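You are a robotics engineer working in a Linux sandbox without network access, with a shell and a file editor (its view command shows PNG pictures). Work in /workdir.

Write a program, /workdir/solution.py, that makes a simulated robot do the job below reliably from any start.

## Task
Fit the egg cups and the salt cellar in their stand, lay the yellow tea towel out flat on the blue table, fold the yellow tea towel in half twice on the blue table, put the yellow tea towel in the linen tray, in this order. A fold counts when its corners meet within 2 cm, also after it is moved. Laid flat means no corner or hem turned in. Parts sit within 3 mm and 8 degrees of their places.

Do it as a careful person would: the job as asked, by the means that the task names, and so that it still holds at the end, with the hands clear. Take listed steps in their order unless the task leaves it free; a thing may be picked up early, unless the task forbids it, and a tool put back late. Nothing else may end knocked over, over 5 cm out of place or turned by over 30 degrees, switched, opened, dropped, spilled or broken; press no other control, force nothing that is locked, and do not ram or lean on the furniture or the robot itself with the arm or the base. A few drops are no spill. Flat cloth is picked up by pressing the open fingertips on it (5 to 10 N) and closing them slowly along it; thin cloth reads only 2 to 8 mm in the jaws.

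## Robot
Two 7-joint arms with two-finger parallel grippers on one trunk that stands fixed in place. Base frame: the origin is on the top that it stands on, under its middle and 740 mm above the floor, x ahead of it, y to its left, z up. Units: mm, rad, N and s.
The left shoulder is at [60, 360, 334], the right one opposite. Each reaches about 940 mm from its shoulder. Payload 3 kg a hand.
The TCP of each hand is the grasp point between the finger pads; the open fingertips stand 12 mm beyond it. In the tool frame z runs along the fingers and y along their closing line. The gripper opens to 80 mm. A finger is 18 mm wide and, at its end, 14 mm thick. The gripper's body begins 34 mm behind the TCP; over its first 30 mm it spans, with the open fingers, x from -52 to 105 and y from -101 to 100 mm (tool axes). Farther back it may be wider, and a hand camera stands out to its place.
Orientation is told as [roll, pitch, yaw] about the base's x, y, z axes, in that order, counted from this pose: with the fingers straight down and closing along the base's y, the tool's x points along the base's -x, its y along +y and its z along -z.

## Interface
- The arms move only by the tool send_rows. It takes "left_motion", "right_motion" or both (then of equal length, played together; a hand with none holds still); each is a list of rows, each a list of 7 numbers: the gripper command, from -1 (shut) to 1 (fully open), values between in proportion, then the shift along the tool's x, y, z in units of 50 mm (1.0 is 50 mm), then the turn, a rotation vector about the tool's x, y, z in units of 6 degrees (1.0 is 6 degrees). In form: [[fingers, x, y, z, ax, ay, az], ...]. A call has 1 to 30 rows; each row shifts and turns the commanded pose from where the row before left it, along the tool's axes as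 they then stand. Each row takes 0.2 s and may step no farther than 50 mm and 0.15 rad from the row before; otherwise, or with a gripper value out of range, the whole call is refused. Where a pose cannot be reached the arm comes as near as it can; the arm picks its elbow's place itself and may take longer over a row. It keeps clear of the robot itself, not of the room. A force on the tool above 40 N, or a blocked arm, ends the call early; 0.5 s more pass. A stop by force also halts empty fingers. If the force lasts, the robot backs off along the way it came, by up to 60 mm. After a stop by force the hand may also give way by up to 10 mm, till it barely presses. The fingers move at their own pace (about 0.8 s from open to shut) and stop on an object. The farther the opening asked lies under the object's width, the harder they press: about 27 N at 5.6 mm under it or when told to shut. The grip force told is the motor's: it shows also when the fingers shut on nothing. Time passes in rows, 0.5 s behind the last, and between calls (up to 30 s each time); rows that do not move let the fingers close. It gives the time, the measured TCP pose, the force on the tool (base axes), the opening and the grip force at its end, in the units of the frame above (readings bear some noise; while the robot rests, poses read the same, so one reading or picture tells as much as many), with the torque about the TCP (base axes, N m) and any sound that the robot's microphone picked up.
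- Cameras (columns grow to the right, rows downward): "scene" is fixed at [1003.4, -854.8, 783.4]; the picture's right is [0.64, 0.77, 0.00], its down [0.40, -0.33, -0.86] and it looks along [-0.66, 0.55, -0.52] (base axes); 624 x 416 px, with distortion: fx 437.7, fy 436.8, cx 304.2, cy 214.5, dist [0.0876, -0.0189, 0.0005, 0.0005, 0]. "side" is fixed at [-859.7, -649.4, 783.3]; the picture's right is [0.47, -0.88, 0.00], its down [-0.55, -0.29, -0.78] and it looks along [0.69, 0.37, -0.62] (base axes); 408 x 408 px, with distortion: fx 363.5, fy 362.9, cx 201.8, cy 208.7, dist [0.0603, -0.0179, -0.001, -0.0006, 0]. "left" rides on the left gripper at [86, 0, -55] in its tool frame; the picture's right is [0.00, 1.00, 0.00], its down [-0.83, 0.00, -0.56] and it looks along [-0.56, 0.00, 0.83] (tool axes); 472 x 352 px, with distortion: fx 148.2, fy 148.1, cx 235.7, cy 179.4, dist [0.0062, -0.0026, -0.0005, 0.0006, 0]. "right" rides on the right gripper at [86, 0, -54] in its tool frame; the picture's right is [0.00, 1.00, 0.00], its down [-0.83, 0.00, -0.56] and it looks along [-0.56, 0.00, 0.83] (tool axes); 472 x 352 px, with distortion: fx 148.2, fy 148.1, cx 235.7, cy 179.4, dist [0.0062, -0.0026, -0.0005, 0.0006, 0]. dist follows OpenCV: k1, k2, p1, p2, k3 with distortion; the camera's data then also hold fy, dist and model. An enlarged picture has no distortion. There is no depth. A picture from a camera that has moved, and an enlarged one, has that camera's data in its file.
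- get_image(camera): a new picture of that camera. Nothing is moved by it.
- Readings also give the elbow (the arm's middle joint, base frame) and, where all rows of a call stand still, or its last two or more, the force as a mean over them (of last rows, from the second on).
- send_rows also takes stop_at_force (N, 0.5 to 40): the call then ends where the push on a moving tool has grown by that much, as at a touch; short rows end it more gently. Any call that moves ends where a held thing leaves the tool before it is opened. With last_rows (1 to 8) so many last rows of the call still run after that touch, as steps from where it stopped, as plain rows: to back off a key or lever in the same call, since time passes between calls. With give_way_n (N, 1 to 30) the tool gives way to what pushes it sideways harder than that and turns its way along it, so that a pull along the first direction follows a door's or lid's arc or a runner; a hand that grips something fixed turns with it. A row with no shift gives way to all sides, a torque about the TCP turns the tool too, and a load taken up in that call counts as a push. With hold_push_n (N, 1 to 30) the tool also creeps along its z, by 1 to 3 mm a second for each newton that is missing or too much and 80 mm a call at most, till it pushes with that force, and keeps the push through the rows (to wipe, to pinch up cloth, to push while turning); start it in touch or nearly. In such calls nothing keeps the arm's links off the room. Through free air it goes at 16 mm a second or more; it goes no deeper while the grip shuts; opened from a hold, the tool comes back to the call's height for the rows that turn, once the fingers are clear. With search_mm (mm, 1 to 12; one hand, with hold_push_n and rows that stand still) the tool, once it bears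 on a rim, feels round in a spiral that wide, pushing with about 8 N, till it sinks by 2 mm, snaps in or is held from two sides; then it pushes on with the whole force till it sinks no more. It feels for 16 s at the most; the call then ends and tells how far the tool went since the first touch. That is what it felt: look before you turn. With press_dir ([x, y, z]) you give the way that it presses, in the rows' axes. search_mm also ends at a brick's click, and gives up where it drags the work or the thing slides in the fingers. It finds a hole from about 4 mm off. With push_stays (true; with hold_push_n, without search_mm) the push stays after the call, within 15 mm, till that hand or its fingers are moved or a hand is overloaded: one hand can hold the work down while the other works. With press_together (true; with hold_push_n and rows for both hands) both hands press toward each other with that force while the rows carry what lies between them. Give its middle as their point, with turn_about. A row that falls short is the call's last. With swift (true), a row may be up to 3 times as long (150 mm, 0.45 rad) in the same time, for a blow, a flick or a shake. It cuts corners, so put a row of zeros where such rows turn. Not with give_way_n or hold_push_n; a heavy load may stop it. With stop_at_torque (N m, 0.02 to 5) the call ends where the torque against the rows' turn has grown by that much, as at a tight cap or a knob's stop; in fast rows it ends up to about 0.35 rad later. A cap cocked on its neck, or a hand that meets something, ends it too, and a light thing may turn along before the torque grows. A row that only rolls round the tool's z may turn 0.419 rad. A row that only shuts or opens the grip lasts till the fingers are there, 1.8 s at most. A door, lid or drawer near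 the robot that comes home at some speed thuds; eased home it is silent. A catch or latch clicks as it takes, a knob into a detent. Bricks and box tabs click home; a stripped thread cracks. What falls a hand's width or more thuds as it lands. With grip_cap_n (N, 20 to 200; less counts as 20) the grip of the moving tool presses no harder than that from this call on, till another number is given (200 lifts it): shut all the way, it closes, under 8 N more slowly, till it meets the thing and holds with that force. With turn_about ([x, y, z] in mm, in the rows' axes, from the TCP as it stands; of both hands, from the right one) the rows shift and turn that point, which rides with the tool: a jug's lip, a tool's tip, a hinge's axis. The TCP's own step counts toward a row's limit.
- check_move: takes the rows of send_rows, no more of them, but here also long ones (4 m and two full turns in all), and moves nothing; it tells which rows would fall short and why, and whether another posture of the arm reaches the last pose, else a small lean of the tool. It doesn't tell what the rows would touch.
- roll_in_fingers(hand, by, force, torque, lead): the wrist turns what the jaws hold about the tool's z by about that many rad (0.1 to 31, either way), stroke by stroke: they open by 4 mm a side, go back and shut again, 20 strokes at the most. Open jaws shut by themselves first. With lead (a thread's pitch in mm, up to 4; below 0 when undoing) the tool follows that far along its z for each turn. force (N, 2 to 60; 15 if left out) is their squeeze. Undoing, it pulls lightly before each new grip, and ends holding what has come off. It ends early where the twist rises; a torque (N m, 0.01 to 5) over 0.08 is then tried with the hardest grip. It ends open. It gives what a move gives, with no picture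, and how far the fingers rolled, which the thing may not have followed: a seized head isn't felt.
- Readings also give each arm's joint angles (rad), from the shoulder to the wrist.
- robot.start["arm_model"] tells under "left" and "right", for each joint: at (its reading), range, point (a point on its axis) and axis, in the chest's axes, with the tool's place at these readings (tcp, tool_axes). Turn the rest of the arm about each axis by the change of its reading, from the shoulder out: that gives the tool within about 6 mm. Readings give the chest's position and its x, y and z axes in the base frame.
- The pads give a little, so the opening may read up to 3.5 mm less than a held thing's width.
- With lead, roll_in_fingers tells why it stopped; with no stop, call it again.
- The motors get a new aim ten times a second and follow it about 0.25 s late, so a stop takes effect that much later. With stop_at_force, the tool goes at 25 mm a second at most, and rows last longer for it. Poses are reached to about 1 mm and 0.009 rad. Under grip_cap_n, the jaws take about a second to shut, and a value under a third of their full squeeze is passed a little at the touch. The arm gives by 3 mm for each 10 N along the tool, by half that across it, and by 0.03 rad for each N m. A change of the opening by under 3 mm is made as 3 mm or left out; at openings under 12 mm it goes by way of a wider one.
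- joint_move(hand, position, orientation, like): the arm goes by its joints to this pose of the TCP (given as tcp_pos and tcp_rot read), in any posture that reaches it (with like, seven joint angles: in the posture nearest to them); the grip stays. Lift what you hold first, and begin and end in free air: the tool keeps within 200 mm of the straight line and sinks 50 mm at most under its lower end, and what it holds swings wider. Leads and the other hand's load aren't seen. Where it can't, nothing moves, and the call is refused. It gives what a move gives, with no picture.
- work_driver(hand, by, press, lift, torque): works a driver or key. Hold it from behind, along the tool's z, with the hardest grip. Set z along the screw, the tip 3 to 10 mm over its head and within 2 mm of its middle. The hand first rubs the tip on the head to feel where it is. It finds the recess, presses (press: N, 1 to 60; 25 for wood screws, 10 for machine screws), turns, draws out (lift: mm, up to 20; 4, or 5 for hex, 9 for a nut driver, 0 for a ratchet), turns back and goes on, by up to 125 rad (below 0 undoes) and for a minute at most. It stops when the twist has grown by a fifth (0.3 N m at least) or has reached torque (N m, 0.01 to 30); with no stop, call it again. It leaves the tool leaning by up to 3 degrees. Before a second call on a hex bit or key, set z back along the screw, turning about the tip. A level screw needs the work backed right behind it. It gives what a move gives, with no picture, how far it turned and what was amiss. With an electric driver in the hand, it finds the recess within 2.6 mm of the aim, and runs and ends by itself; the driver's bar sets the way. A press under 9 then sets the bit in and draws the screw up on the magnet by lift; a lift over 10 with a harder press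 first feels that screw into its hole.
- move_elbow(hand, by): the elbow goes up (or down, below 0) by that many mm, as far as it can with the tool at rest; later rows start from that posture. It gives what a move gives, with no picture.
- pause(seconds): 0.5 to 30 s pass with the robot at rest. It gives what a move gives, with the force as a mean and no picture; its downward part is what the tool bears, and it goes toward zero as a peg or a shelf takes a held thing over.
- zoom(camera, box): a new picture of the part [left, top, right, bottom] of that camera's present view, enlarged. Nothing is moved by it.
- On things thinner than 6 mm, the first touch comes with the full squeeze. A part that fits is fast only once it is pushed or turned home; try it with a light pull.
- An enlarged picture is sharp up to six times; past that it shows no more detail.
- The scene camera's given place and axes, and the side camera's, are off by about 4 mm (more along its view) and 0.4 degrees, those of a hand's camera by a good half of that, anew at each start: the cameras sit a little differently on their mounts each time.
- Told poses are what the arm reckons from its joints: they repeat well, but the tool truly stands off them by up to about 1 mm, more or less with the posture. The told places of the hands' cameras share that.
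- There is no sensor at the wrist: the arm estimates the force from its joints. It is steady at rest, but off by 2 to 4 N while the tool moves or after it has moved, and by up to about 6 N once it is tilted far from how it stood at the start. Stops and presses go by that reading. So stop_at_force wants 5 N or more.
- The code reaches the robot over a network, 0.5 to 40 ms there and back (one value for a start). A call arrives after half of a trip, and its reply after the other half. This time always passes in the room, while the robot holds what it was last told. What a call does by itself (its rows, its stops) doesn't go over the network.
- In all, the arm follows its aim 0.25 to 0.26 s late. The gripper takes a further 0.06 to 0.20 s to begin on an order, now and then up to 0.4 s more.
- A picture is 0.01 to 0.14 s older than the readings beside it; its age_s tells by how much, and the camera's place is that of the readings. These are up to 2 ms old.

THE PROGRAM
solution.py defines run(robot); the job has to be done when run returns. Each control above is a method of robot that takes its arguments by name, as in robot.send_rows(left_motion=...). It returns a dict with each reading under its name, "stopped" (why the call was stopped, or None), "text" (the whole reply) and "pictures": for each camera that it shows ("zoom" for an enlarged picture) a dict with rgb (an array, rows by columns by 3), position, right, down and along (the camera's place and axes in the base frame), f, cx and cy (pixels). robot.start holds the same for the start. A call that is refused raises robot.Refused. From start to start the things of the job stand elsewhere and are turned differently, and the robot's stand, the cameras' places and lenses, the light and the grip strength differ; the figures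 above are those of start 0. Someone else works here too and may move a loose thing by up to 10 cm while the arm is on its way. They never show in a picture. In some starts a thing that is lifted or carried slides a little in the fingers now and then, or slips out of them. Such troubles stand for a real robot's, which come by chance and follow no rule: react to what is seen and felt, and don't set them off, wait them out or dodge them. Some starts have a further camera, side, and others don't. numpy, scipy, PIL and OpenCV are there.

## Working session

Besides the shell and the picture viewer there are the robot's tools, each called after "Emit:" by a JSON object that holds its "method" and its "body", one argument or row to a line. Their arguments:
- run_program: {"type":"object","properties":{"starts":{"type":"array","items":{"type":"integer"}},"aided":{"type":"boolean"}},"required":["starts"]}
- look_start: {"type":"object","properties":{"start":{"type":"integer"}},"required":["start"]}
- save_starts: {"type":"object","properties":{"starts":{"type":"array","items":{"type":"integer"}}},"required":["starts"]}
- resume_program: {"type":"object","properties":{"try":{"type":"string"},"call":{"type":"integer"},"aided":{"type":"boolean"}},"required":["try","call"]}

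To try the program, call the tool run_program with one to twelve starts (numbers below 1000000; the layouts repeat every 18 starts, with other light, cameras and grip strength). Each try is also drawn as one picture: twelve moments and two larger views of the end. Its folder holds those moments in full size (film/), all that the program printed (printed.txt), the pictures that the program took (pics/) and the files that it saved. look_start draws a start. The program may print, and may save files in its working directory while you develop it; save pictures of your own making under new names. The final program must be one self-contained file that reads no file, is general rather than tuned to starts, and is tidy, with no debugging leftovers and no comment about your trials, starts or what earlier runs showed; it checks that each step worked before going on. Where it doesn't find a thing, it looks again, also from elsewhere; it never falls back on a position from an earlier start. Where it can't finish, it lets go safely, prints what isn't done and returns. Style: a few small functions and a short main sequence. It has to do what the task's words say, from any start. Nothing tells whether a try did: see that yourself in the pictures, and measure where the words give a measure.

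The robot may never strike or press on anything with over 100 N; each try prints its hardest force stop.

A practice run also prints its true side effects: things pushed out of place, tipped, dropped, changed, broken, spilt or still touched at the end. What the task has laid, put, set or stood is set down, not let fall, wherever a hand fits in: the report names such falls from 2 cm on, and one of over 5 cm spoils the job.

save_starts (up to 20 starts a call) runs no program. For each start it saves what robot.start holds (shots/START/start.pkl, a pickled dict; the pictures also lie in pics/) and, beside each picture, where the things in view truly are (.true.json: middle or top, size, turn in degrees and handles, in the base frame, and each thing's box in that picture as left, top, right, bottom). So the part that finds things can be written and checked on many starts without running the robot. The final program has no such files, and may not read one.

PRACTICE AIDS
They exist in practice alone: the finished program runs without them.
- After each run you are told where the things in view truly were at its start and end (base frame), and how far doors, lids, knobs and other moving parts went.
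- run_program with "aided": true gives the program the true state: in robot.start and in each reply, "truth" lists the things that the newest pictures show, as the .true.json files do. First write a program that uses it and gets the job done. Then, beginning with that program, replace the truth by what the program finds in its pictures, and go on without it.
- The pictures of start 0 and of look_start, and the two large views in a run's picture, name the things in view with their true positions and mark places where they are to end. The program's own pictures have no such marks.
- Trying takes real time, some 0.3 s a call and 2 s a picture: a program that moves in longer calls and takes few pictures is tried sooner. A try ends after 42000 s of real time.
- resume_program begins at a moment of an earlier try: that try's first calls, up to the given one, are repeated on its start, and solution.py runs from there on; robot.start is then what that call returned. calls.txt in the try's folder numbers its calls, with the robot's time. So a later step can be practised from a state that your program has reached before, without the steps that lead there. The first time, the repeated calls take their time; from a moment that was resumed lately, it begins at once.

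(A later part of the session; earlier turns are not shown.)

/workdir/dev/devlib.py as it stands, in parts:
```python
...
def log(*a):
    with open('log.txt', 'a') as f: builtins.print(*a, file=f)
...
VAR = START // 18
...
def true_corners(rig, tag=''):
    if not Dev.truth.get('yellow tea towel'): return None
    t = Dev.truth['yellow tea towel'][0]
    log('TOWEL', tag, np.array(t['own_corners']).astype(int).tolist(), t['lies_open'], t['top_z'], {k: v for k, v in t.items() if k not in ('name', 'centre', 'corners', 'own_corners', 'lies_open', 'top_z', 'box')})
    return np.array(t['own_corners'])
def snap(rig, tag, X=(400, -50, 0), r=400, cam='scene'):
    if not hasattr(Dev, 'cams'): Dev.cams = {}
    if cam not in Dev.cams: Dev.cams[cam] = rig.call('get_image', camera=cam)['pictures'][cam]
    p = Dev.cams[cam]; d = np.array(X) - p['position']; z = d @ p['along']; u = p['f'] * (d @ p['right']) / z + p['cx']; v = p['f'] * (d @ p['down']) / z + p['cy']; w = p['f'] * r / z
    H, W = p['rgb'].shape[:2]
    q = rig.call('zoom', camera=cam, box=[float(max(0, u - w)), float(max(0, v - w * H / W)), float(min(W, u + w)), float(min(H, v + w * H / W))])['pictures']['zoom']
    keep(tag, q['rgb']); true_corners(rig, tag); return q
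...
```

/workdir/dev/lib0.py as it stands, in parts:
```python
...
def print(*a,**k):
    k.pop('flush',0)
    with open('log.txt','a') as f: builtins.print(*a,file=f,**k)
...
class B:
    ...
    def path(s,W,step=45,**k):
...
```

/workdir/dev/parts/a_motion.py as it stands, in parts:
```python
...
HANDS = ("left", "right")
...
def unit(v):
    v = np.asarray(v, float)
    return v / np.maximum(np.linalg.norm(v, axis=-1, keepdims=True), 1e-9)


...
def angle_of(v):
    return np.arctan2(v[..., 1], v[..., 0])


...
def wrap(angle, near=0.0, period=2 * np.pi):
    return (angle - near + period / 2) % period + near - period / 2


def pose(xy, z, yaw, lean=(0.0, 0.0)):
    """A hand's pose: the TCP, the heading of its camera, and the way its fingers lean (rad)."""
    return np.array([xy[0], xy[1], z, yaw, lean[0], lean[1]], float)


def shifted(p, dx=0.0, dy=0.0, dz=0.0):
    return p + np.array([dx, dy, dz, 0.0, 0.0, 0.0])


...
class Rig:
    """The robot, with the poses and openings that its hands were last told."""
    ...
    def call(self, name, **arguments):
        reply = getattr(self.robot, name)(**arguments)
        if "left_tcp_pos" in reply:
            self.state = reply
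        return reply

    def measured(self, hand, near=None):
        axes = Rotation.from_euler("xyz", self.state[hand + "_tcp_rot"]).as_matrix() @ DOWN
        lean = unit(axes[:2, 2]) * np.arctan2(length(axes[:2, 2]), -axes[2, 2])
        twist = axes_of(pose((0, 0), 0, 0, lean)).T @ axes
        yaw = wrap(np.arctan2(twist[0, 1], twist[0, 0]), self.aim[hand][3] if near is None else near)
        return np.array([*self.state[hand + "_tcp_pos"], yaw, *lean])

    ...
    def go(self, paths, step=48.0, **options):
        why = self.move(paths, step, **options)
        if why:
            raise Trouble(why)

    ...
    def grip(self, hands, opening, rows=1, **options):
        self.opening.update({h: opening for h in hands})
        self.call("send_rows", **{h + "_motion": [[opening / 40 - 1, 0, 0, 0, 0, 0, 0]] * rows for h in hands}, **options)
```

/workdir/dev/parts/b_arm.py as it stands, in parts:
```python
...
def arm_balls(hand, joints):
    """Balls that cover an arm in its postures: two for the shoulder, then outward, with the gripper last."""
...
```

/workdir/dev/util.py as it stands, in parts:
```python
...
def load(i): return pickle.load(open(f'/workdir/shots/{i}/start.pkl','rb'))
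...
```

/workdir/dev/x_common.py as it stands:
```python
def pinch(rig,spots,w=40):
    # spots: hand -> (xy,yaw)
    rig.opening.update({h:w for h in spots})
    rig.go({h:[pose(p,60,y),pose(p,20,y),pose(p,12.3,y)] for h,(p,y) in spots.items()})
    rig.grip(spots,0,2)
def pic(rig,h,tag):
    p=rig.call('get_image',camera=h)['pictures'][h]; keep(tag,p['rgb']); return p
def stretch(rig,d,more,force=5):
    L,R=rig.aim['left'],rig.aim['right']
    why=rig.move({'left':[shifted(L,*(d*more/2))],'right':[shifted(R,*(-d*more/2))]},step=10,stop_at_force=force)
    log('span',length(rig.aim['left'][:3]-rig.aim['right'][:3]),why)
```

```bash
cd /workdir; cat dev/parts/b_arm.py dev/devlib.py dev/x_common.py dev/e6.py dev/build.sh dev/show.sh dev/util.py dev/cat.py
```

```text
# ---------------------------------------------------------------- the arms' postures

JOINT_LOW = np.array([-2.862, -1.728, -2.862, 0.105, -2.862, -0.576, -3.648])
JOINT_HIGH = np.array([2.862, 1.728, 2.862, 3.037, 2.862, 3.124, 2.077])
UPPER_ARM, FOREARM, KINK, WRIST, HAND = 316.0, 384.0, 82.5, 88.0, 207.0

# Balls that cover the gripper's body, its cameras and its open fingers: tool x, y, z and radius.
HAND_BALLS = np.array([(0, y, -62, 33) for y in (-70, -35, 0, 35, 70)]
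                      + [(-34, 0, -52, 24), (88, 0, -56, 26), (50, 0, -80, 20), (0, 0, -115, 46)]
                      + [(0, y, -120, 28) for y in (-62, 62)]
                      + [(0, y, z, 12) for y in (-38, 38) for z in (-22, 0)], float)
# Balls that cover the mast, its bracket and the arms' feet: base x, y, z and radius.
MAST_BALLS = np.array([(10 - 0.21 * z, 0, z, 24) for z in range(130, 1100, 40)]
                      + [(x, 0, 92, 35) for x in (-88, -45, 0, 42)] + [(0, 0, 22, 48)], float)
FOOT_BALLS = np.array([(0, 0, z, 62) for z in (90, 140, 190, 240)]
                      + [(0, 0, 25, 74), (-60, 0, 70, 72), (-90, 50, 0, 55), (-90, -50, 0, 55)], float)


def dot(a, b):
    return (a * b).sum(-1, keepdims=True)


def postures(hand, poses, last_joint):
    """The joint angles that reach the poses with those angles of the last joint: four ways each, NaN for none."""
    mirror = np.array([1.0, -SIDE[hand], 1.0])
    axes = axes_of(poses)
    q7 = np.asarray(last_joint, float)[:, None, None, None]
    along = (axes[..., 2] * mirror)[..., None, None, None, :]
    out = (-axes[..., 0] * mirror)[..., None, None, None, :] * np.cos(q7) \
        - SIDE[hand] * (axes[..., 1] * mirror)[..., None, None, None, :] * np.sin(q7)
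    span = ((poses[..., :3] - SHOULDER[hand]) * mirror)[..., None, None, None, :] - HAND * along - WRIST * out
    upper, lower = np.hypot(UPPER_ARM, KINK), np.hypot(FOREARM, KINK)
    with np.errstate(invalid="ignore"):
        q4 = np.arctan(KINK / UPPER_ARM) + np.arctan(KINK / FOREARM) \
            + np.arccos((dot(span, span) - upper ** 2 - lower ** 2) / (2 * upper * lower))
        ahead = FOREARM + UPPER_ARM * np.cos(q4) + KINK * np.sin(q4)
        q6 = np.arctan2(dot(span, out), dot(span, along)) + np.array([1.0, -1.0])[:, None, None] \
            * np.arccos(ahead / np.hypot(dot(span, out), dot(span, along)))
    fore = along * np.cos(q6) + out * np.sin(q6)
    under = (span - ahead * fore) / (KINK * np.cos(q4) - KINK - UPPER_ARM * np.sin(q4))
    arm = fore * np.cos(q4) - under * np.sin(q4)
    hinge = np.cross(fore, under)
    knuckle = np.cross(out, along)
    q5 = np.arctan2(dot(np.cross(hinge, knuckle), fore), dot(hinge, knuckle))
    flip = np.array([1.0, -1.0])[:, None]
    q2 = flip * np.arccos(np.clip(arm[..., 2:], -1, 1))
    q1 = np.arctan2(flip * arm[..., 1:2], flip * arm[..., :1])
    pivot = np.concatenate([-np.sin(q1), np.cos(q1), 0 * q1], -1)
    q3 = np.arctan2(dot(np.cross(pivot, hinge), arm), dot(pivot, hinge))
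    joints = np.concatenate(np.broadcast_arrays(q1, q2, q3, q4, q5, wrap(q6, 1.3), q7), -1)
    return joints.reshape(*np.shape(poses)[:-1], -1, 7)


def arm_balls(hand, joints):
    """Balls that cover an arm in its postures: two for the shoulder, then outward, with the gripper last."""
    q = np.moveaxis(np.asarray(joints, float), -1, 0)[..., None]
    c, s, side = np.cos(q), np.sin(q), -SIDE[hand]
    radial = np.concatenate([c[0], s[0], 0 * c[0]], -1)
    pivot = np.cross(UP, radial)
    arm = UP * c[1] + radial * s[1]
    hinge = pivot * c[2] + np.cross(arm, pivot) * s[2]
    front = np.cross(hinge, arm)
    fore, under = arm * c[3] + front * s[3], front * c[3] - arm * s[3]
    knuckle = hinge * c[4] + np.cross(fore, hinge) * s[4]
    below = np.cross(knuckle, fore)
    along, out = fore * c[5] + below * s[5], fore * s[5] - below * c[5]
    tool_x, tool_y = knuckle * s[6] - out * c[6], side * (knuckle * c[6] + out * s[6])
    elbow = UPPER_ARM * arm + KINK * front
    wrist = elbow - KINK * under + FOREARM * fore
    tcp = wrist + WRIST * out + HAND * along
    balls = [(70 * pivot, 60), (-70 * pivot, 60), (90 * arm, 58), (160 * arm, 58), (235 * arm + 15 * front, 60),
             (elbow + 52 * hinge, 58), (elbow - 52 * hinge, 58), (wrist - 300 * fore + 15 * under, 60),
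             (wrist - 230 * fore, 56), (wrist - 160 * fore + 60 * knuckle, 40), (wrist - 95 * fore + 85 * knuckle, 36),
             (wrist + 75 * knuckle, 54), (wrist, 52), (wrist + WRIST * out - 35 * along, 48),
             (wrist + WRIST * out + 30 * along, 48)]
    balls += [(tcp + x * tool_x + y * tool_y + z * along, r) for x, y, z, r in HAND_BALLS]
    centres = np.stack([b[0] for b in balls], -2) * [1.0, side, 1.0] + SHOULDER[hand]
    return np.concatenate([centres, np.broadcast_to(np.array([[b[1]] for b in balls]), centres[..., :1].shape)], -1)


def gap(balls, others):
    """The least distance between two sets of balls."""
    a, b = balls[..., :3], others[..., :3]
    squared = dot(a, a) + np.swapaxes(dot(b, b), -1, -2) - 2 * a @ np.swapaxes(b, -1, -2)
    return (np.sqrt(np.maximum(squared, 0)) - balls[..., 3:] - np.swapaxes(others[..., 3:], -1, -2)).min((-1, -2))


def foot_balls(hand):
    return FOOT_BALLS + [*SHOULDER[hand][:2], 0.0, 0.0]

# ======================= development only
import os, time, builtins, traceback, pickle
np.set_printoptions(precision=1, suppress=True, linewidth=200)
def log(*a):
    with open('log.txt', 'a') as f: builtins.print(*a, file=f)
try: START = int(os.getcwd().split('start')[-1])
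except Exception: START = 0
VAR = START // 18
class Dev:
    truth = {}; n = 0; t0 = time.time()
def note_truth(r):
    for t in r.get('truth') or []:
        Dev.truth.setdefault(t['name'], [])
    for name in {t['name'] for t in r.get('truth') or []}:
        Dev.truth[name] = [t for t in r['truth'] if t['name'] == name]
_call = Rig.call
def dev_call(self, name, **k):
    t = time.time(); r = _call(self, name, **k); note_truth(r); Dev.n += 1
    if name == 'check_move':
        if 'short' in r['text']: log('#%d' % Dev.n, 'check', r['text'][:260].replace('\n', ' | '))
    elif 'left_tcp_pos' in r:
        hs = [h for h in HANDS if h + '_motion' in k or k.get('hand') == h] or list(HANDS)
        log('#%d' % Dev.n, name[:9], 'r%.0f' % (time.time() - t), 't', r['t'], *['%s %s F%s w%s/%s' % (h[0], np.r_[self.measured(h)[:3], np.degrees(self.measured(h)[3:])], r[h + '_wrist_force'], r[h + '_width'], r[h + '_grip_force']) for h in hs],
            (r['stopped'] or '')[:90], *[(a, r[a]) for a in r if 'short' in a or 'sound' in a or 'heard' in a])
    return r
Rig.call = dev_call
def true_corners(rig, tag=''):
    if not Dev.truth.get('yellow tea towel'): return None
    t = Dev.truth['yellow tea towel'][0]
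    log('TOWEL', tag, np.array(t['own_corners']).astype(int).tolist(), t['lies_open'], t['top_z'], {k: v for k, v in t.items() if k not in ('name', 'centre', 'corners', 'own_corners', 'lies_open', 'top_z', 'box')})
    return np.array(t['own_corners'])
def snap(rig, tag, X=(400, -50, 0), r=400, cam='scene'):
    if not hasattr(Dev, 'cams'): Dev.cams = {}
    if cam not in Dev.cams: Dev.cams[cam] = rig.call('get_image', camera=cam)['pictures'][cam]
    p = Dev.cams[cam]; d = np.array(X) - p['position']; z = d @ p['along']; u = p['f'] * (d @ p['right']) / z + p['cx']; v = p['f'] * (d @ p['down']) / z + p['cy']; w = p['f'] * r / z
    H, W = p['rgb'].shape[:2]
    q = rig.call('zoom', camera=cam, box=[float(max(0, u - w)), float(max(0, v - w * H / W)), float(min(W, u + w)), float(min(H, v + w * H / W))])['pictures']['zoom']
    keep(tag, q['rgb']); true_corners(rig, tag); return q
def keep(tag, rgb):
    Dev.k = getattr(Dev, 'k', 0) + 1
    cv2.imwrite('s%02d_%s.png' % (Dev.k, tag), np.ascontiguousarray(rgb[:, :, ::-1]))
def guarded(f):
    def run(robot):
        note_truth(robot.start)
        try: f(robot)
        except Exception as e:
            log(traceback.format_exc()); builtins.print('EXC', repr(e)[:200])
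        log('REAL', int(time.time() - Dev.t0))
    return run
def pinch(rig,spots,w=40):
    # spots: hand -> (xy,yaw)
    rig.opening.update({h:w for h in spots})
    rig.go({h:[pose(p,60,y),pose(p,20,y),pose(p,12.3,y)] for h,(p,y) in spots.items()})
    rig.grip(spots,0,2)
def pic(rig,h,tag):
    p=rig.call('get_image',camera=h)['pictures'][h]; keep(tag,p['rgb']); return p
def stretch(rig,d,more,force=5):
    L,R=rig.aim['left'],rig.aim['right']
    why=rig.move({'left':[shifted(L,*(d*more/2))],'right':[shifted(R,*(-d*more/2))]},step=10,stop_at_force=force)
    log('span',length(rig.aim['left'][:3]-rig.aim['right'][:3]),why)
@guarded
def run(robot):
    rig=Rig(robot); Y=np.array([0,1.])
    tw=Dev.truth['yellow tea towel'][0]
    c=np.array(tw['own_corners'][0])[:2]; d=unit(np.array(tw['centre'])[:2]-c); p=c+d*22; yaw=wrist_yaw('right',p,angle_of(d))
    hd=np.radians(-110); e=heading(hd); T=np.array([380.,-60])
    rig.go({'right':[pose(p,200,yaw)],'left':[pose(T-e*260,300,hd,e*.6)]})
    pinch(rig,{'right':(p,yaw)})
    rig.go({'right':[pose(p,690,yaw,(0,-.3)),pose((480,-480),720,-0.6,(.4,-.1)),pose(T,770,1.2,(.4,.4))]})
    rig.call('pause',seconds=.5); pic(rig,'left','air0'); c=true_corners(rig)
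    e2=heading(hd-0.7); rig.go({'left':[pose(T-e2*200,230,hd-.7,e2*.9)]}); pic(rig,'left','air1')
    rig.go({'left':[pose(T-e*150,215,hd,e*1.2)]}); pic(rig,'left','air2'); snap(rig,'hang',(*T,400),400); c=true_corners(rig)
    rig.opening['left']=80; z=c[2,2]+20
    rig.go({'left':[pose(c[2,:2]-e*90,z,hd,e*1.5),pose(c[2,:2]+e*3,z,hd,e*1.5)]},step=35); pic(rig,'left','air3')
    rig.grip(['left'],0,2); pic(rig,'left','air4')
    x0=230
    rig.go({'left':[pose((380,120),300,-1.57,(0,-.7)),pose((330,215),330,-1.57)],'right':[pose((380,-200),620,1.57,(.2,.2)),pose((330,-245),330,1.57)]})
    stretch(rig,Y,110); snap(rig,'diag',(330,0,200),400)
    L,R=rig.aim['left'][1]-6,rig.aim['right'][1]+6
    prof=[(x0,290),(x0+70,240),(x0+270,60),(x0+290,25)] if VAR%2==0 else [(x0,275),(x0+270,60),(x0+290,25)]
    rig.go({'left':[pose((x,L),z,-1.57) for x,z in prof],'right':[pose((x,R),z,1.57) for x,z in prof]},step=32)
    snap(rig,'dlaid'); snap(rig,'dlaid',cam='side'); c=true_corners(rig)
    rig.grip(['left'],40); rig.go({'left':[shifted(rig.aim['left'],dz=100),pose((330,60),330,-1.0,(-.1,.1))]}); pic(rig,'left','dview'); c=true_corners(rig)
    b=unit(unit(c[0,:2]-c[3,:2])+unit(c[2,:2]-c[3,:2])); p=c[3,:2]+22*b
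    rig.go({'left':[pose(p,120,angle_of(b))]}); pinch(rig,{'left':(p,angle_of(b))})
    rig.go({'left':[shifted(rig.aim['left'],dz=120),pose((450,195),370,-.785)],'right':[shifted(rig.aim['right'],dz=120),pose((450,-225),370,.785)]})
    stretch(rig,Y,80); snap(rig,'long',(450,0,200),400)
    L,R=rig.aim['left'][1]-1.5,rig.aim['right'][1]+1.5
    prof=[(640,340),(640,220),(540,200),(330,50),(275,16)] if VAR%4<2 else [(600,310),(540,260),(320,45),(275,16)]
    rig.go({'left':[pose((x,L),z,-.785) for x,z in prof],'right':[pose((x,R),z,.785) for x,z in prof]},step=32)
    snap(rig,'laid'); rig.grip(HANDS,40)
    rig.go({'left':[shifted(rig.aim['left'],dz=80),pose((350,400),350,0)],'right':[shifted(rig.aim['right'],dz=80),pose((300,-550),350,0)]})
    snap(rig,'end'); snap(rig,'end',cam='side')
#!/bin/bash
cd /workdir/dev; cat parts/*.py devlib.py "$@" > ../solution.py; python3 -m py_compile ../solution.py; date
#!/bin/bash
# show.sh runprefix cols height pattern
cd /workdir; python3 dev/cat.py dev/v.png $2 $3 $(for r in $(ls -d runs/$1_* | sort -V); do ls $r/s[0-9]*.png | grep -E "$4"; done)
import pickle, numpy as np, cv2, json, glob
def load(i): return pickle.load(open(f'/workdir/shots/{i}/start.pkl','rb'))
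def truth(i):
    th={}
    for f in sorted(glob.glob(f'/workdir/shots/{i}/pics/*.true.json')):
        for t in json.load(open(f))['things']:
            th[(t['name'],tuple(t.get('centre',t.get('top'))))]=t
    return list(th.values())
def project(p,X):
    X=np.asarray(X,float)-np.asarray(p['position'])
    z=X@np.asarray(p['along']); z=np.where(z>1,z,np.nan)
    x=X@np.asarray(p['right'])/z; y=X@np.asarray(p['down'])/z
    d=p.get('dist')
    if d is not None:
        r2=x*x+y*y; r2=np.where(r2>6,np.nan,r2); k=1+d[0]*r2+d[1]*r2*r2+d[4]*r2**3
        x,y=x*k+2*d[2]*x*y+d[3]*(r2+2*x*x),y*k+d[2]*(r2+2*y*y)+2*d[3]*x*y
    return np.stack([p['f']*x+p['cx'],p.get('fy',p['f'])*y+p['cy']],-1)
def ortho(p,x0,x1,y0,y1,res,z=0):
    # picture: up = +x, left = +y
    xs=np.arange(x1,x0,-res); ys=np.arange(y1,y0,-res)
    X,Y=np.meshgrid(xs,ys,indexing='ij')
    uv=np.nan_to_num(project(p,np.stack([X,Y,X*0+z],-1)),nan=-99).astype(np.float32)
    return cv2.remap(p['rgb'],uv[...,0],uv[...,1],cv2.INTER_LINEAR)
def loadpic(f):
    p=json.load(open(f[:-4]+'.json')); p['rgb']=cv2.imread(f)[:,:,::-1].copy(); return p
import sys,cv2,numpy as np
# cat.py out cols height files...
out,cols,h=sys.argv[1],int(sys.argv[2]),int(sys.argv[3])
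ims=[]
for f in sys.argv[4:]:
    im=cv2.imread(f); im=cv2.resize(im,(int(im.shape[1]*h/im.shape[0]),h),interpolation=cv2.INTER_AREA if im.shape[0]>h else cv2.INTER_CUBIC)
    cv2.putText(im,f.split('/')[-1][:-4],(3,14),0,.45,(0,0,255),1); ims.append(im)
rows=[np.hstack(ims[i:i+cols]) for i in range(0,len(ims),cols)]
W=max(r.shape[1] for r in rows)
cv2.imwrite(out,np.vstack([np.pad(r,((0,0),(0,W-r.shape[1]),(0,0))) for r in rows]))
```

```bash
cd /workdir; ls runs/007_start2 runs/007_start2/film runs/007_start2/pics; cat runs/007_start2/log.txt | cut -c1-260; dev/show.sh 007 4 330 'air|hang|diag' ; ls runs/007_start2/s*.png; python3 dev/cat.py dev/v.png 4 340 runs/007_start2/s0*.png runs/007_start2/film/*12*.png
```

```text
runs/007_start2:
calls.txt
film
film.png
log.txt
pics
printed.txt
s01_air0.png
s02_air1.png
s03_air2.png
s04_hang.png
s05_air3.png
s06_air4.png
s07_diag.png
solution.py

runs/007_start2/film:
00_0s.png
01_5s.png
02_5s.png
03_13s.png
04_19s.png
05_19s.png
06_21s.png
07_21s.png
08_29s.png
09_35s.png
10_35s.png
11_35s.png

runs/007_start2/pics:
000_left.json
000_left.png
000_right.json
000_right.png
000_scene.json
000_scene.png
000_side.json
000_side.png
009_left.json
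009_left.png
012_left.json
012_left.png
014_left.json
014_left.png
015_scene.json
015_scene.png
016_zoom.json
016_zoom.png
018_left.json
018_left.png
020_left.json
020_left.png
024_zoom.json
024_zoom.png
#1 send_rows r3 t 4.0 l [ 469.2  184.4  300.3 -110.1  -11.7  -32.3] F[-0.8, -0.4, -0.2] w80.0/0.1 r [ 235.9 -804.   200.1 -132.1   -0.1    0.2] F[0.1, -1.6, -0.3] w80.0/0.0 
#2 send_rows r3 t 5.5 r [ 235.5 -804.    15.5 -132.1    0.    -0. ] F[0.6, -0.2, 3.0] w40.0/0.4 
#3 send_rows r5 t 6.8 r [ 236.  -805.1   15.2 -132.1    0.1   -0.3] F[0.3, 1.6, 4.2] w2.9/26.4 
#4 send_rows r23 t 13.3 r [ 464.7 -420.1  729.   -19.5   23.3   -1.5] F[1.5, 0.3, -1.8] w2.9/26.1 
#5 send_rows r11 t 16.2 r [379.2 -59.7 771.8  68.8  23.   23.2] F[0.8, -3.0, -0.7] w2.9/25.9 
#6 pause r3 t 17.2 l [ 469.3  184.   300.1 -109.9  -11.8  -32.2] F[-2.3, -0.5, 0.6] w80.0/0.0 r [379.1 -60.2 771.7  68.6  23.1  23.1] F[0.8, -3.0, -0.6] w2.9/26.0 
TOWEL  [[376, -73, 762], [336, -54, 483], [430, -60, 214], [431, -47, 341]] 0.09 789.0 {}
#8 send_rows r6 t 19.2 l [ 553.8   39.3  230.4 -150.4  -44.8  -25.2] F[-0.4, -0.8, 0.6] w80.0/0.1 
#10 send_rows r7 t 21.3 l [ 431.5   81.3  215.4 -109.8  -23.   -64.8] F[0.4, -0.3, -1.2] w80.0/0.2 
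TOWEL hang [[376, -73, 762], [350, -67, 484], [424, -53, 213], [429, -54, 342]] 0.08 789.0 {}
TOWEL  [[376, -73, 762], [350, -67, 484], [424, -53, 213], [429, -54, 342]] 0.08 789.0 {}
#14 send_rows r5 t 23.1 l [ 422.8  -55.6  232.9 -110.3  -29.7  -80.8] F[0.5, -0.7, -1.3] w80.0/0.1 
#16 send_rows r6 t 25.5 l [ 423.2  -55.8  232.9 -110.3  -29.8  -80.8] F[0.1, -0.9, -1.6] w1.6/26.5 
#18 send_rows r15 t 29.0 l [330.7 215.5 330.2 -89.9  -0.1   0.2] F[0.0, 0.1, -1.8] w1.6/26.0 r [ 329.7 -244.8  331.    89.7    0.     0.1] F[-1.7, 1.3, -2.0] w2.9/26.4 
#19 send_rows r9 t 31.8 l [330.1 270.4 329.7 -89.9  -0.    0.1] F[0.2, -1.7, 0.2] w1.6/26.0 r [ 329.7 -300.   331.    89.7    0.     0.1] F[-0.4, 2.6, -1.2] w2.9/25.9 
span 570.0 None
TOWEL diag [[330, -316, 330], [320, -137, 64], [315, 278, 348], [292, 87, 60]] 0.16 352.0 {}
#21 send_rows r9 t 34.6 l [332.  274.5 328.2 -89.2  -0.1   0.3] F[1.5, -0.6, -0.9] w1.6/25.9 r [ 329.7 -299.9  331.1   89.7    0.     0.1] F[-0.4, 1.5, -0.8] w2.9/25.9 stopped in row 1 (left hand): the arm was blocked (forearm on something outside); the comm
Traceback (most recent call last):
  File "solution.py", line 291, in run
    try: f(robot)
         ~^^^^^^^
  File "solution.py", line 327, in run
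    rig.go({'left':[pose((x,L),z,-1.57) for x,z in prof],'right':[pose((x,R),z,1.57) for x,z in prof]},step=32)
    ~~~~~~^^^^^^^^^^^^^^^^^^^^^^^^^^^^^^^^^^^^^^^^^^^^^^^^^^^^^^^^^^^^^^^^^^^^^^^^^^^^^^^^^^^^^^^^^^^^^^^^^^^^^
  File "solution.py", line 143, in go
    raise Trouble(why)
<run_path>.Trouble: stopped in row 1 (left hand): the arm was blocked (forearm on something outside); the commanded pose is now the measured one

REAL 110
runs/007_start2/s01_air0.png
runs/007_start2/s02_air1.png
runs/007_start2/s03_air2.png
runs/007_start2/s04_hang.png
runs/007_start2/s05_air3.png
runs/007_start2/s06_air4.png
runs/007_start2/s07_diag.png[ WARN:0@0.046] global loadsave.cpp:275 findDecoder imread_('runs/007_start2/film/*12*.png'): can't open/read file: check file path/integrity
Traceback (most recent call last):
  File "/workdir/dev/cat.py", line 6, in <module>
    im=cv2.imread(f); im=cv2.resize(im,(int(im.shape[1]*h/im.shape[0]),h),interpolation=cv2.INTER_AREA if im.shape[0]>h else cv2.INTER_CUBIC)
                                            ^^^^^^^^
AttributeError: 'NoneType' object has no attribute 'shape'
```

```bash
cd /workdir; python3 dev/cat.py dev/v.png 4 340 runs/007_start2/s0*.png runs/007_start2/film/11*.png; python3 -c "
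import cv2; print(cv2.imread('runs/007_start2/film.png').shape, cv2.imread('runs/007_start2/film/11_35s.png').shape)"
```

```text
(1000, 1280, 3) (400, 640, 3)
```

View /workdir/dev/v.png

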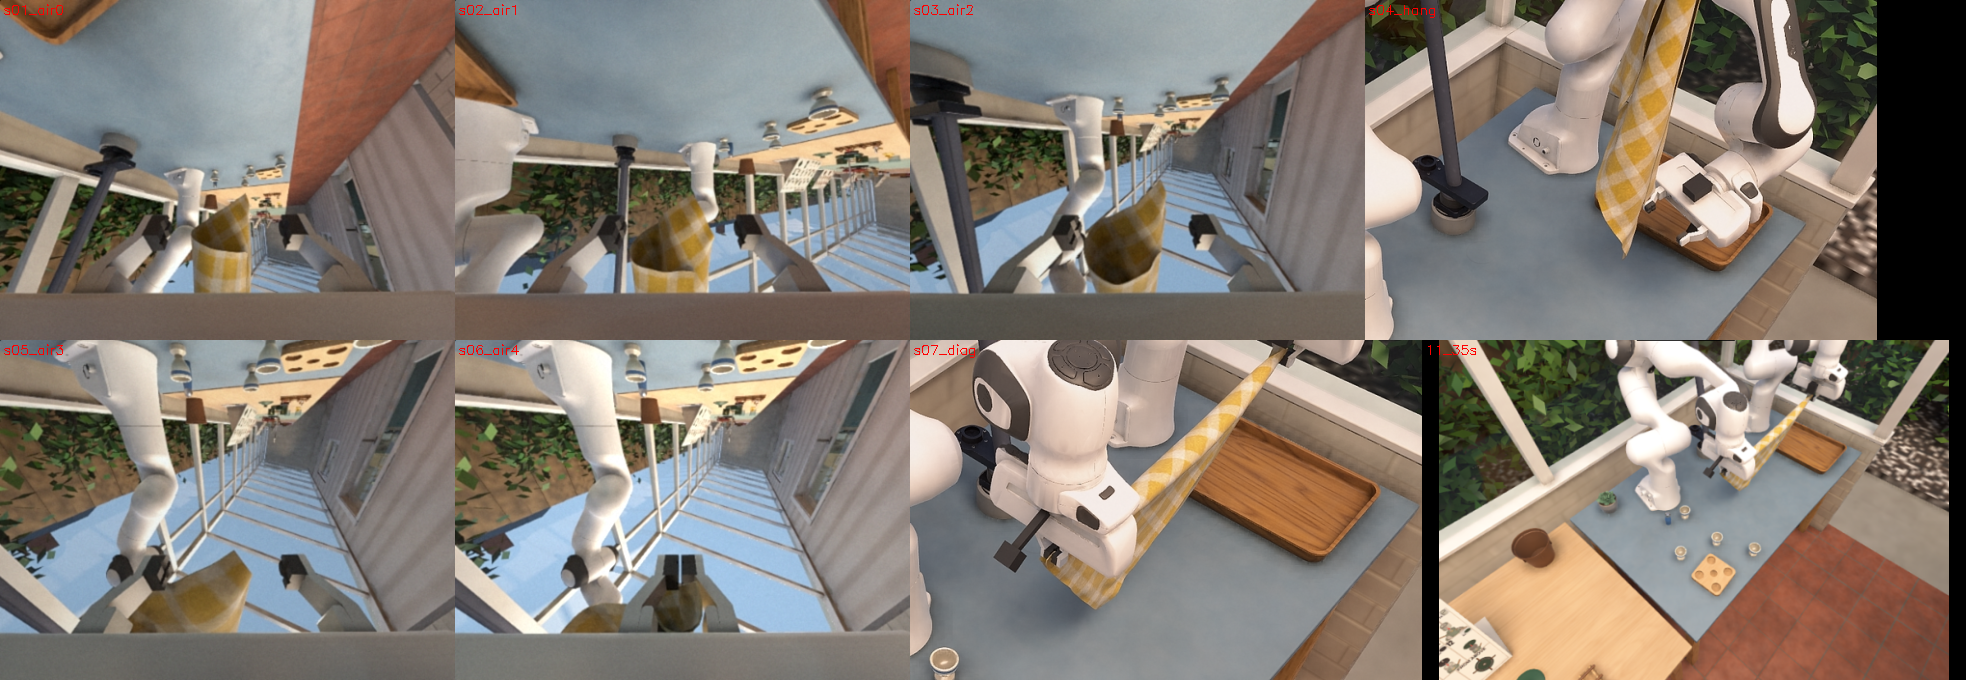

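View /workdir/runs/007_start2/film.png

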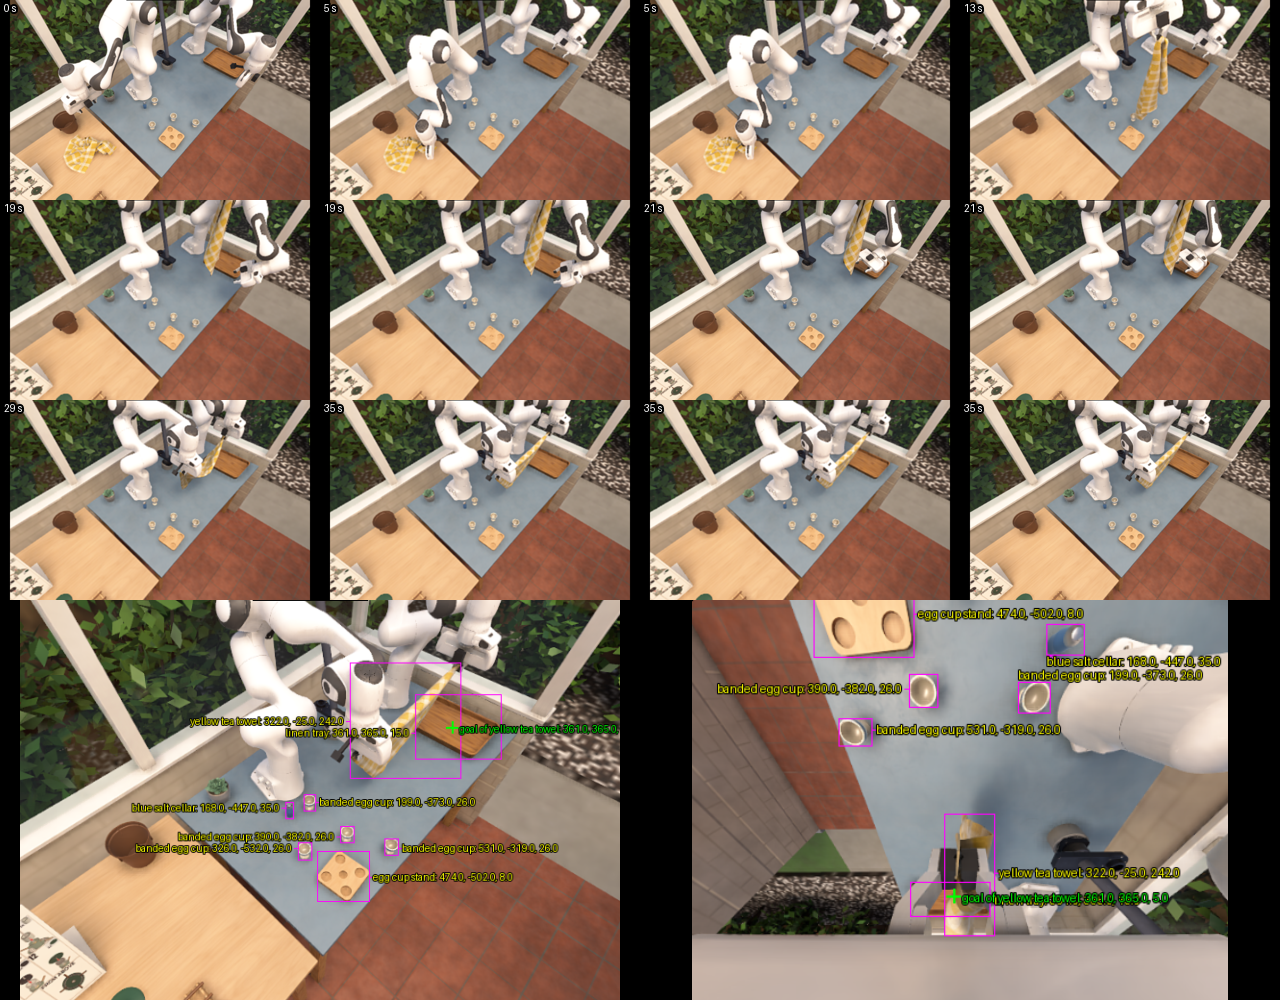

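```bash
cd /workdir; cat runs/007_start2/calls.txt | cut -c1-220 | tail -8; cat runs/007_start2/printed.txt; cat dev/t_ik.py | head -40; python3 - <<'E'
import sys; sys.path.insert(0,'dev')
from util import *
s=load(2); print([k for k in s if k!='pictures']); print(s['text'][:1500])
E
```

```text
14 23.1 s send_rows
15 23.1 s get_image
16 25.5 s send_rows
17 25.5 s get_image
18 29.0 s send_rows
19 31.8 s send_rows
20 31.8 s zoom
21 34.6 s send_rows
EXC Trouble('stopped in row 1 (left hand): the arm was blocked (forearm on something outside); the commanded pose is now the measured one')
exec(open('parts/a_motion.py').read()+open('parts/b_arm.py').read())
from util import load
np.set_printoptions(precision=3,suppress=True,linewidth=150)
class R: pass
for i in (0,2,7):
    r=R(); r.start=load(i); rig=Rig(r)
    for h in HANDS:
        q=np.array(r.start[h+'_joint angles']); Q=postures(h,rig.aim[h],[q[6]]); k=np.nanargmin(np.abs(Q-q).sum(-1))
        b=arm_balls(h,q); print(h,q,np.abs(Q[k]-q).max().round(3),(b[5,:3]+b[6,:3])/2-r.start[h+'_elbow'],b[-1,:3]/2+b[-3,:3]/2-rig.aim[h][:3], b[15+6,:3]-r.start['pictures'][h]['position'])
p=pose((300,50),200,1.0,(0.5,-0.7))
for h in HANDS:
    Q=postures(h,p,np.linspace(-3,2,6)); b=arm_balls(h,Q); e=b[:,21,:3]-(p[:3]+axes_of(p)@[88,0,-56]); e2=b[:,15,:3]-(p[:3]+axes_of(p)@[0,-70,-62]); print(np.nanmax(np.abs(e)),np.nanmax(np.abs(e2)),np.isfinite(e[:,0]).sum())
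# overlay
from util import project
ims=[]
for i,c in((3,'scene'),(4,'scene'),(11,'scene'),(0,'scene')):
    s=load(i); p=s['pictures'][c]; im=cv2.resize(p['rgb'][:,:,::-1],None,fx=1.3,fy=1.3)
    B=np.vstack([MAST_BALLS]+[np.vstack([arm_balls(h,s[h+'_joint angles']),foot_balls(h)]) for h in HANDS])
    for b in B:
        uv=project(p,b[:3]); z=(b[:3]-p['position'])@p['along']
        if np.isfinite(uv).all(): cv2.circle(im,(int(uv[0]*1.3),int(uv[1]*1.3)),int(b[3]*p['f']/z*1.3),(0,0,255),1)
    ims.append(im)
cv2.imwrite('v.png',np.vstack([np.hstack(ims[:2]),np.hstack(ims[2:])]))
['stopped', 'text', 't', 'left_tcp_pos', 'left_tcp_rot', 'left_wrist_force', 'left_wrist_torque', 'left_width', 'left_grip_force', 'left_joint angles', 'left_elbow', 'right_tcp_pos', 'right_tcp_rot', 'right_wrist_force', 'right_wrist_torque', 'right_width', 'right_grip_force', 'right_joint angles', 'right_elbow', 'chest position', 'chest axes', 'arm_model']
t: 0.0
left_tcp_pos: [624.4, -46.6, 305.7]
left_tcp_rot: [0.0, 0.0, 0.0]
left_wrist_force: [0.0, 0.0, 0.0]
left_wrist_torque: [0.0, 0.0, 0.0]
left_width: 80.0
left_grip_force: 0.0
left_joint angles: [0.56, 0.485, 0.08, 1.459, -0.04, 1.199, 0.648]
left_elbow: [243.0, 237.1, 575.0]
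right_tcp_pos: [68.4, -780.2, 282.3]
right_tcp_rot: [-0.002, 0.0, 0.0]
right_wrist_force: [0.0, 0.0, 0.0]
right_wrist_torque: [0.0, 0.0, 0.0]
right_width: 80.0
right_grip_force: 0.1
right_joint angles: [-1.555, -0.323, 0.003, 2.553, 0.002, 0.908, -1.552]
right_elbow: [59.9, -338.1, 659.9]
chest position: [-0.0, -0.0, 333.9]
chest axes: [[1.0, 0.0, 0.0], [0.0, 1.0, 0.0], [0.0, 0.0, 1.0]]
```

View /workdir/runs/007_start2/film/11_35s.png

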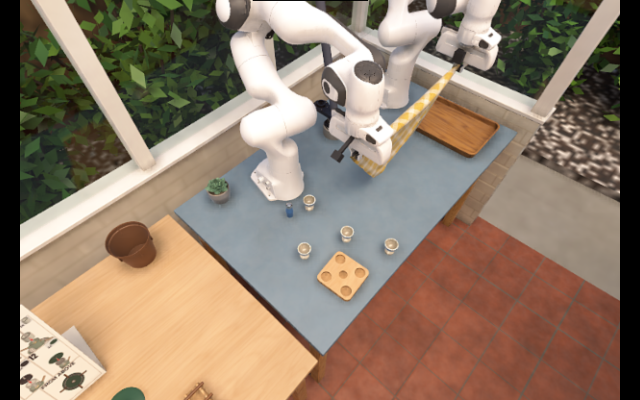

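```bash
cd /workdir/dev; python3 - <<'E'
s=open('devlib.py').read()
s=s.replace("""F%s w%s/%s' % (h[0], np.r_[self.measured(h)[:3], np.degrees(self.measured(h)[3:])], r[h + '_wrist_force'], r[h + '_width'], r[h + '_grip_force'])""",
"""F%s w%s/%s q%s e%s' % (h[0], np.r_[self.measured(h)[:3], np.degrees(self.measured(h)[3:])], r[h + '_wrist_force'], r[h + '_width'], r[h + '_grip_force'], str([round(v, 2) for v in r[h + '_joint angles']]).replace(' ', ''), np.array(r[h + '_elbow']).astype(int))""")
s=s.replace("np.set_printoptions(precision=1, suppress=True, linewidth=200)","np.set_printoptions(precision=1, suppress=True, linewidth=200, formatter={'float': lambda v: '%.1f' % v, 'int': lambda v: '%d' % v})")
open('devlib.py','w').write(s)
E
cat > e7.py <<'E'
@guarded
def run(robot):
    rig=Rig(robot); rig.call('pause',seconds=.5)
    for h in HANDS: log(h,arm_balls(h,rig.state[h+'_joint angles'])[:15].astype(int).tolist())
    for h in HANDS: r=rig.call('move_elbow',hand=h,by=200); log(r['text'][:300])
    x0=250
    L,R=rig.aim['left'][1]-6,rig.aim['right'][1]+6
    rig.aim['left'][3]=wrap(rig.aim['left'][3],-1.57); rig.aim['right'][3]=wrap(rig.aim['right'][3],1.57)
    prof=[(x0,290),(x0+70,240),(x0+270,60),(x0+290,25)] if VAR%2==0 else [(x0,275),(x0+270,60),(x0+290,25)]
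    for x,z in prof:
        rig.go({'left':[pose((x,L),z,-1.57)],'right':[pose((x,R),z,1.57)]},step=32)
    snap(rig,'dlaid'); snap(rig,'dlaid',cam='side'); c=true_corners(rig)
    rig.grip(['left'],40); rig.go({'left':[shifted(rig.aim['left'],dz=100),pose((330,60),330,-1.0,(-.1,.1))]}); pic(rig,'left','dview'); c=true_corners(rig)
    b=unit(unit(c[0,:2]-c[3,:2])+unit(c[2,:2]-c[3,:2])); p=c[3,:2]+22*b
    rig.go({'left':[pose(p,120,angle_of(b))]}); pinch(rig,{'left':(p,angle_of(b))})
    rig.go({'left':[shifted(rig.aim['left'],dz=120),pose((450,195),370,-.785)],'right':[shifted(rig.aim['right'],dz=120),pose((450,-225),370,.785)]})
    stretch(rig,Y,80); snap(rig,'long',(450,0,200),400)
    L,R=rig.aim['left'][1]-1.5,rig.aim['right'][1]+1.5
    prof=[(640,340),(640,220),(540,200),(330,50),(275,16)] if VAR%4<2 else [(600,310),(540,260),(320,45),(275,16)]
    rig.go({'left':[pose((x,L),z,-.785) for x,z in prof],'right':[pose((x,R),z,.785) for x,z in prof]},step=32)
    snap(rig,'laid'); rig.grip(HANDS,40)
    rig.go({'left':[shifted(rig.aim['left'],dz=80),pose((350,400),350,0)],'right':[shifted(rig.aim['right'],dz=80),pose((300,-550),350,0)]})
    snap(rig,'end'); snap(rig,'end',cam='side')
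Y=np.array([0,1.])
E
./build.sh x_common.py e7.py
```

```text
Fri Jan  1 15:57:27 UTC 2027
```

Emit:
{"method": "resume_program", "body": {
  "try": "007_start2",
  "call": 19,
  "aided": true
}}

```text
start 2: the program ran to its end; ended at 42 s after 7 calls; force stops 1, the hardest at 53 N; side effects: washed cup is still touched; drying towel is still touched; picture: runs/008_start2/film.png
truly, at the start (base frame, mm): egg cup stand middle [474.0, -502.0, 8.0], turned 95.0 degrees; banded egg cup middle [326.0, -532.0, 26.0], turned 41.0 degrees; banded egg cup middle [531.0, -319.0, 26.0], turned 13.0 degrees; banded egg cup middle [199.0, -373.0, 26.0], turned -37.0 degrees; banded egg cup middle [390.0, -382.0, 26.0], turned -21.0 degrees; blue salt cellar middle [168.0, -447.0, 35.0], turned 1.0 degrees; yellow tea towel middle [144.0, -906.0, 22.0], its own corners [[250.0, -788.0, 1.0], [199.0, -888.0, 1.0], [-10.0, -908.0, 1.0], [239.0, -1020.0, 1.0]], 25% lying open; blue table top [210.0, -100.0, 0.0], turned -90.0 degrees; linen tray inside top [361.0, 365.0, 5.0], turned -89.0 degrees; plastic plant pot middle [-85.0, -910.0, 60.0], turned -90.0 degrees; succulent middle [-85.0, -570.0, 53.0], turned 160.0 degrees
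truly, at the end (base frame, mm): egg cup stand middle [474.0, -502.0, 8.0], turned 95.0 degrees; banded egg cup middle [326.0, -532.0, 26.0], turned 41.0 degrees; banded egg cup middle [544.0, -320.0, 29.0], turned 11.0 degrees; banded egg cup middle [199.0, -373.0, 26.0], turned -37.0 degrees; banded egg cup middle [390.0, -382.0, 26.0], turned -21.0 degrees; blue salt cellar middle [168.0, -447.0, 35.0], turned 1.0 degrees; yellow tea towel middle [444.0, -26.0, 11.0], its own corners [[530.0, -303.0, 63.0], [272.0, -135.0, 2.0], [510.0, 270.0, 70.0], [255.0, 92.0, 1.0]], 57% lying open; blue table top [210.0, -100.0, 0.0], turned -90.0 degrees; linen tray inside top [364.0, 365.0, 5.0], turned -89.0 degrees; linen tray middle [364.0, 365.0, 15.0], turned 91.0 degrees
EXC Trouble('stopped in row 2 (right hand): the force on the tool passed its limit at 53 N (the readings are from after the stop); the commanded pose is now the measured one')
```

```bash
cd /workdir; cut -c1-420 runs/008_start2/log.txt | grep -v '^  '
```

```text
#1 pause r2 t 32.8 l [330.1 270.2 329.6 -89.9 -0.0 0.1] F[0.3, -1.6, 0.1] w1.6/25.3 q[-0.09,-0.94,0.36,2.81,0.3,1.25,-1.53] e[-146 313 582] r [330.0 -299.6 331.0 89.7 0.0 0.1] F[-0.4, 2.6, -1.2] w2.9/26.0 q[-0.34,-1.03,0.48,2.81,0.42,1.32,-1.75] e[-147 -247 560] 
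left [[66, 290, 334, 60], [53, 429, 334, 60], [-12, 353, 387, 58], [-68, 348, 429, 58], [-119, 339, 484, 60], [-151, 263, 568, 58], [-138, 362, 598, 58], [-45, 288, 618, 60], [24, 281, 609, 56], [88, 219, 587, 40], [149, 191, 566, 36], [239, 198, 536, 54], [242, 273, 536, 52], [330, 270, 571, 48], [330, 270, 506, 48]]
right [[83, -293, 334, 60], [36, -426, 334, 60], [-12, -334, 380, 58], [-69, -315, 416, 58], [-121, -289, 467, 60], [-143, -199, 539, 58], [-150, -295, 580, 58], [-46, -237, 599, 60], [24, -244, 595, 56], [101, -197, 577, 40], [168, -184, 561, 36], [257, -210, 538, 54], [243, -284, 538, 52], [330, -300, 572, 48], [329, -300, 507, 48]]
#2 move_elbo r3 t 34.0 l [330.2 270.5 329.7 -89.9 -0.1 0.1] F[0.1, -1.9, 0.8] w1.6/26.7 q[0.21,-0.88,0.1,2.82,0.08,1.21,-1.32] e[-130 392 597] 
t: 34.0
left_tcp_pos: [330.2, 270.5, 329.7]
left_tcp_rot: [-0.002, 0.002, -1.569]
left_wrist_force: [0.1, -1.9, 0.8]
left_wrist_torque: [0.06, 0.02, -0.01]
left_width: 1.6
left_grip_force: 26.7
left_joint angles: [0.209, -0.883, 0.101, 2.82, 0.082, 1.206, -1.323]
left_elbow: [-130.1, 392.1, 597.8]
l
#3 move_elbo r3 t 35.1 r [330.2 -300.1 331.2 89.7 0.0 0.1] F[-0.8, 2.8, -1.6] w2.9/26.2 q[-0.04,-0.94,0.23,2.83,0.2,1.24,-1.53] e[-147 -334 585] 
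t: 35.1
left_tcp_pos: [330.1, 270.3, 329.8]
left_tcp_rot: [0.0, 0.002, -1.569]
left_wrist_force: [-0.5, -1.8, 0.2]
left_wrist_torque: [0.05, -0.05, -0.02]
left_width: 1.6
left_grip_force: 25.9
left_joint angles: [0.209, -0.885, 0.101, 2.82, 0.082, 1.206, -1.325]
left_elbow: [-130.1, 392.1, 597.8]
ri
#4 send_rows r6 t 36.9 l [250.4 264.3 289.9 -90.0 -0.1 -0.3] F[-0.5, -1.8, 0.3] w1.6/26.2 q[-0.12,-1.36,0.56,3.02,0.55,1.47,-1.62] e[-228 282 466] r [249.7 -294.5 290.4 90.2 -0.0 0.1] F[-0.2, 1.1, -1.1] w2.9/25.6 q[-0.35,-1.5,0.62,3.03,0.62,1.59,-1.86] e[-215 -208 422] 
#5 send_rows r4 t 38.0 l [320.0 264.3 240.3 -90.1 -0.1 -0.1] F[-0.2, -0.9, 0.9] w1.6/26.5 q[-0.27,-0.96,0.72,2.97,0.66,1.1,-1.72] e[-141 247 565] r [319.5 -294.4 240.5 90.2 -0.0 0.1] F[-1.5, -1.0, 0.0] w2.9/25.5 q[-0.52,-1.14,0.86,2.97,0.82,1.25,-1.96] e[-139 -175 514] 
#6 send_rows r10 t 40.6 l [519.8 263.7 59.8 -90.1 -0.1 -0.1] F[-1.4, -2.3, 0.0] w1.6/26.0 q[-0.61,0.47,0.7,2.44,-0.74,0.45,-0.84] e[254 430 587] r [520.6 -292.4 63.7 90.1 0.2 0.1] F[-4.6, 3.2, 9.4] w2.9/26.0 q[-1.85,-0.66,2.13,2.41,1.08,0.63,-2.17] e[190 -160 556] 
#7 send_rows r4 t 41.5 l [524.8 263.3 51.3 -90.1 -0.1 -0.2] F[0.6, -0.1, -0.2] w1.6/25.8 q[-0.58,0.5,0.67,2.41,-0.76,0.44,-0.83] e[262 430 580] r [530.2 -287.6 64.3 90.2 0.9 -0.1] F[-1.9, 2.8, 5.7] w2.9/26.1 q[-1.86,-0.68,2.14,2.38,1.08,0.64,-2.16] e[193 -157 551] stopped in row 2 (right hand): the force on the tool passed its limit at 53 N (the reading
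Traceback (most recent call last):
<run_path>.Trouble: stopped in row 2 (right hand): the force on the tool passed its limit at 53 N (the readings are from after the stop); the commanded pose is now the measured one

REAL 132
```

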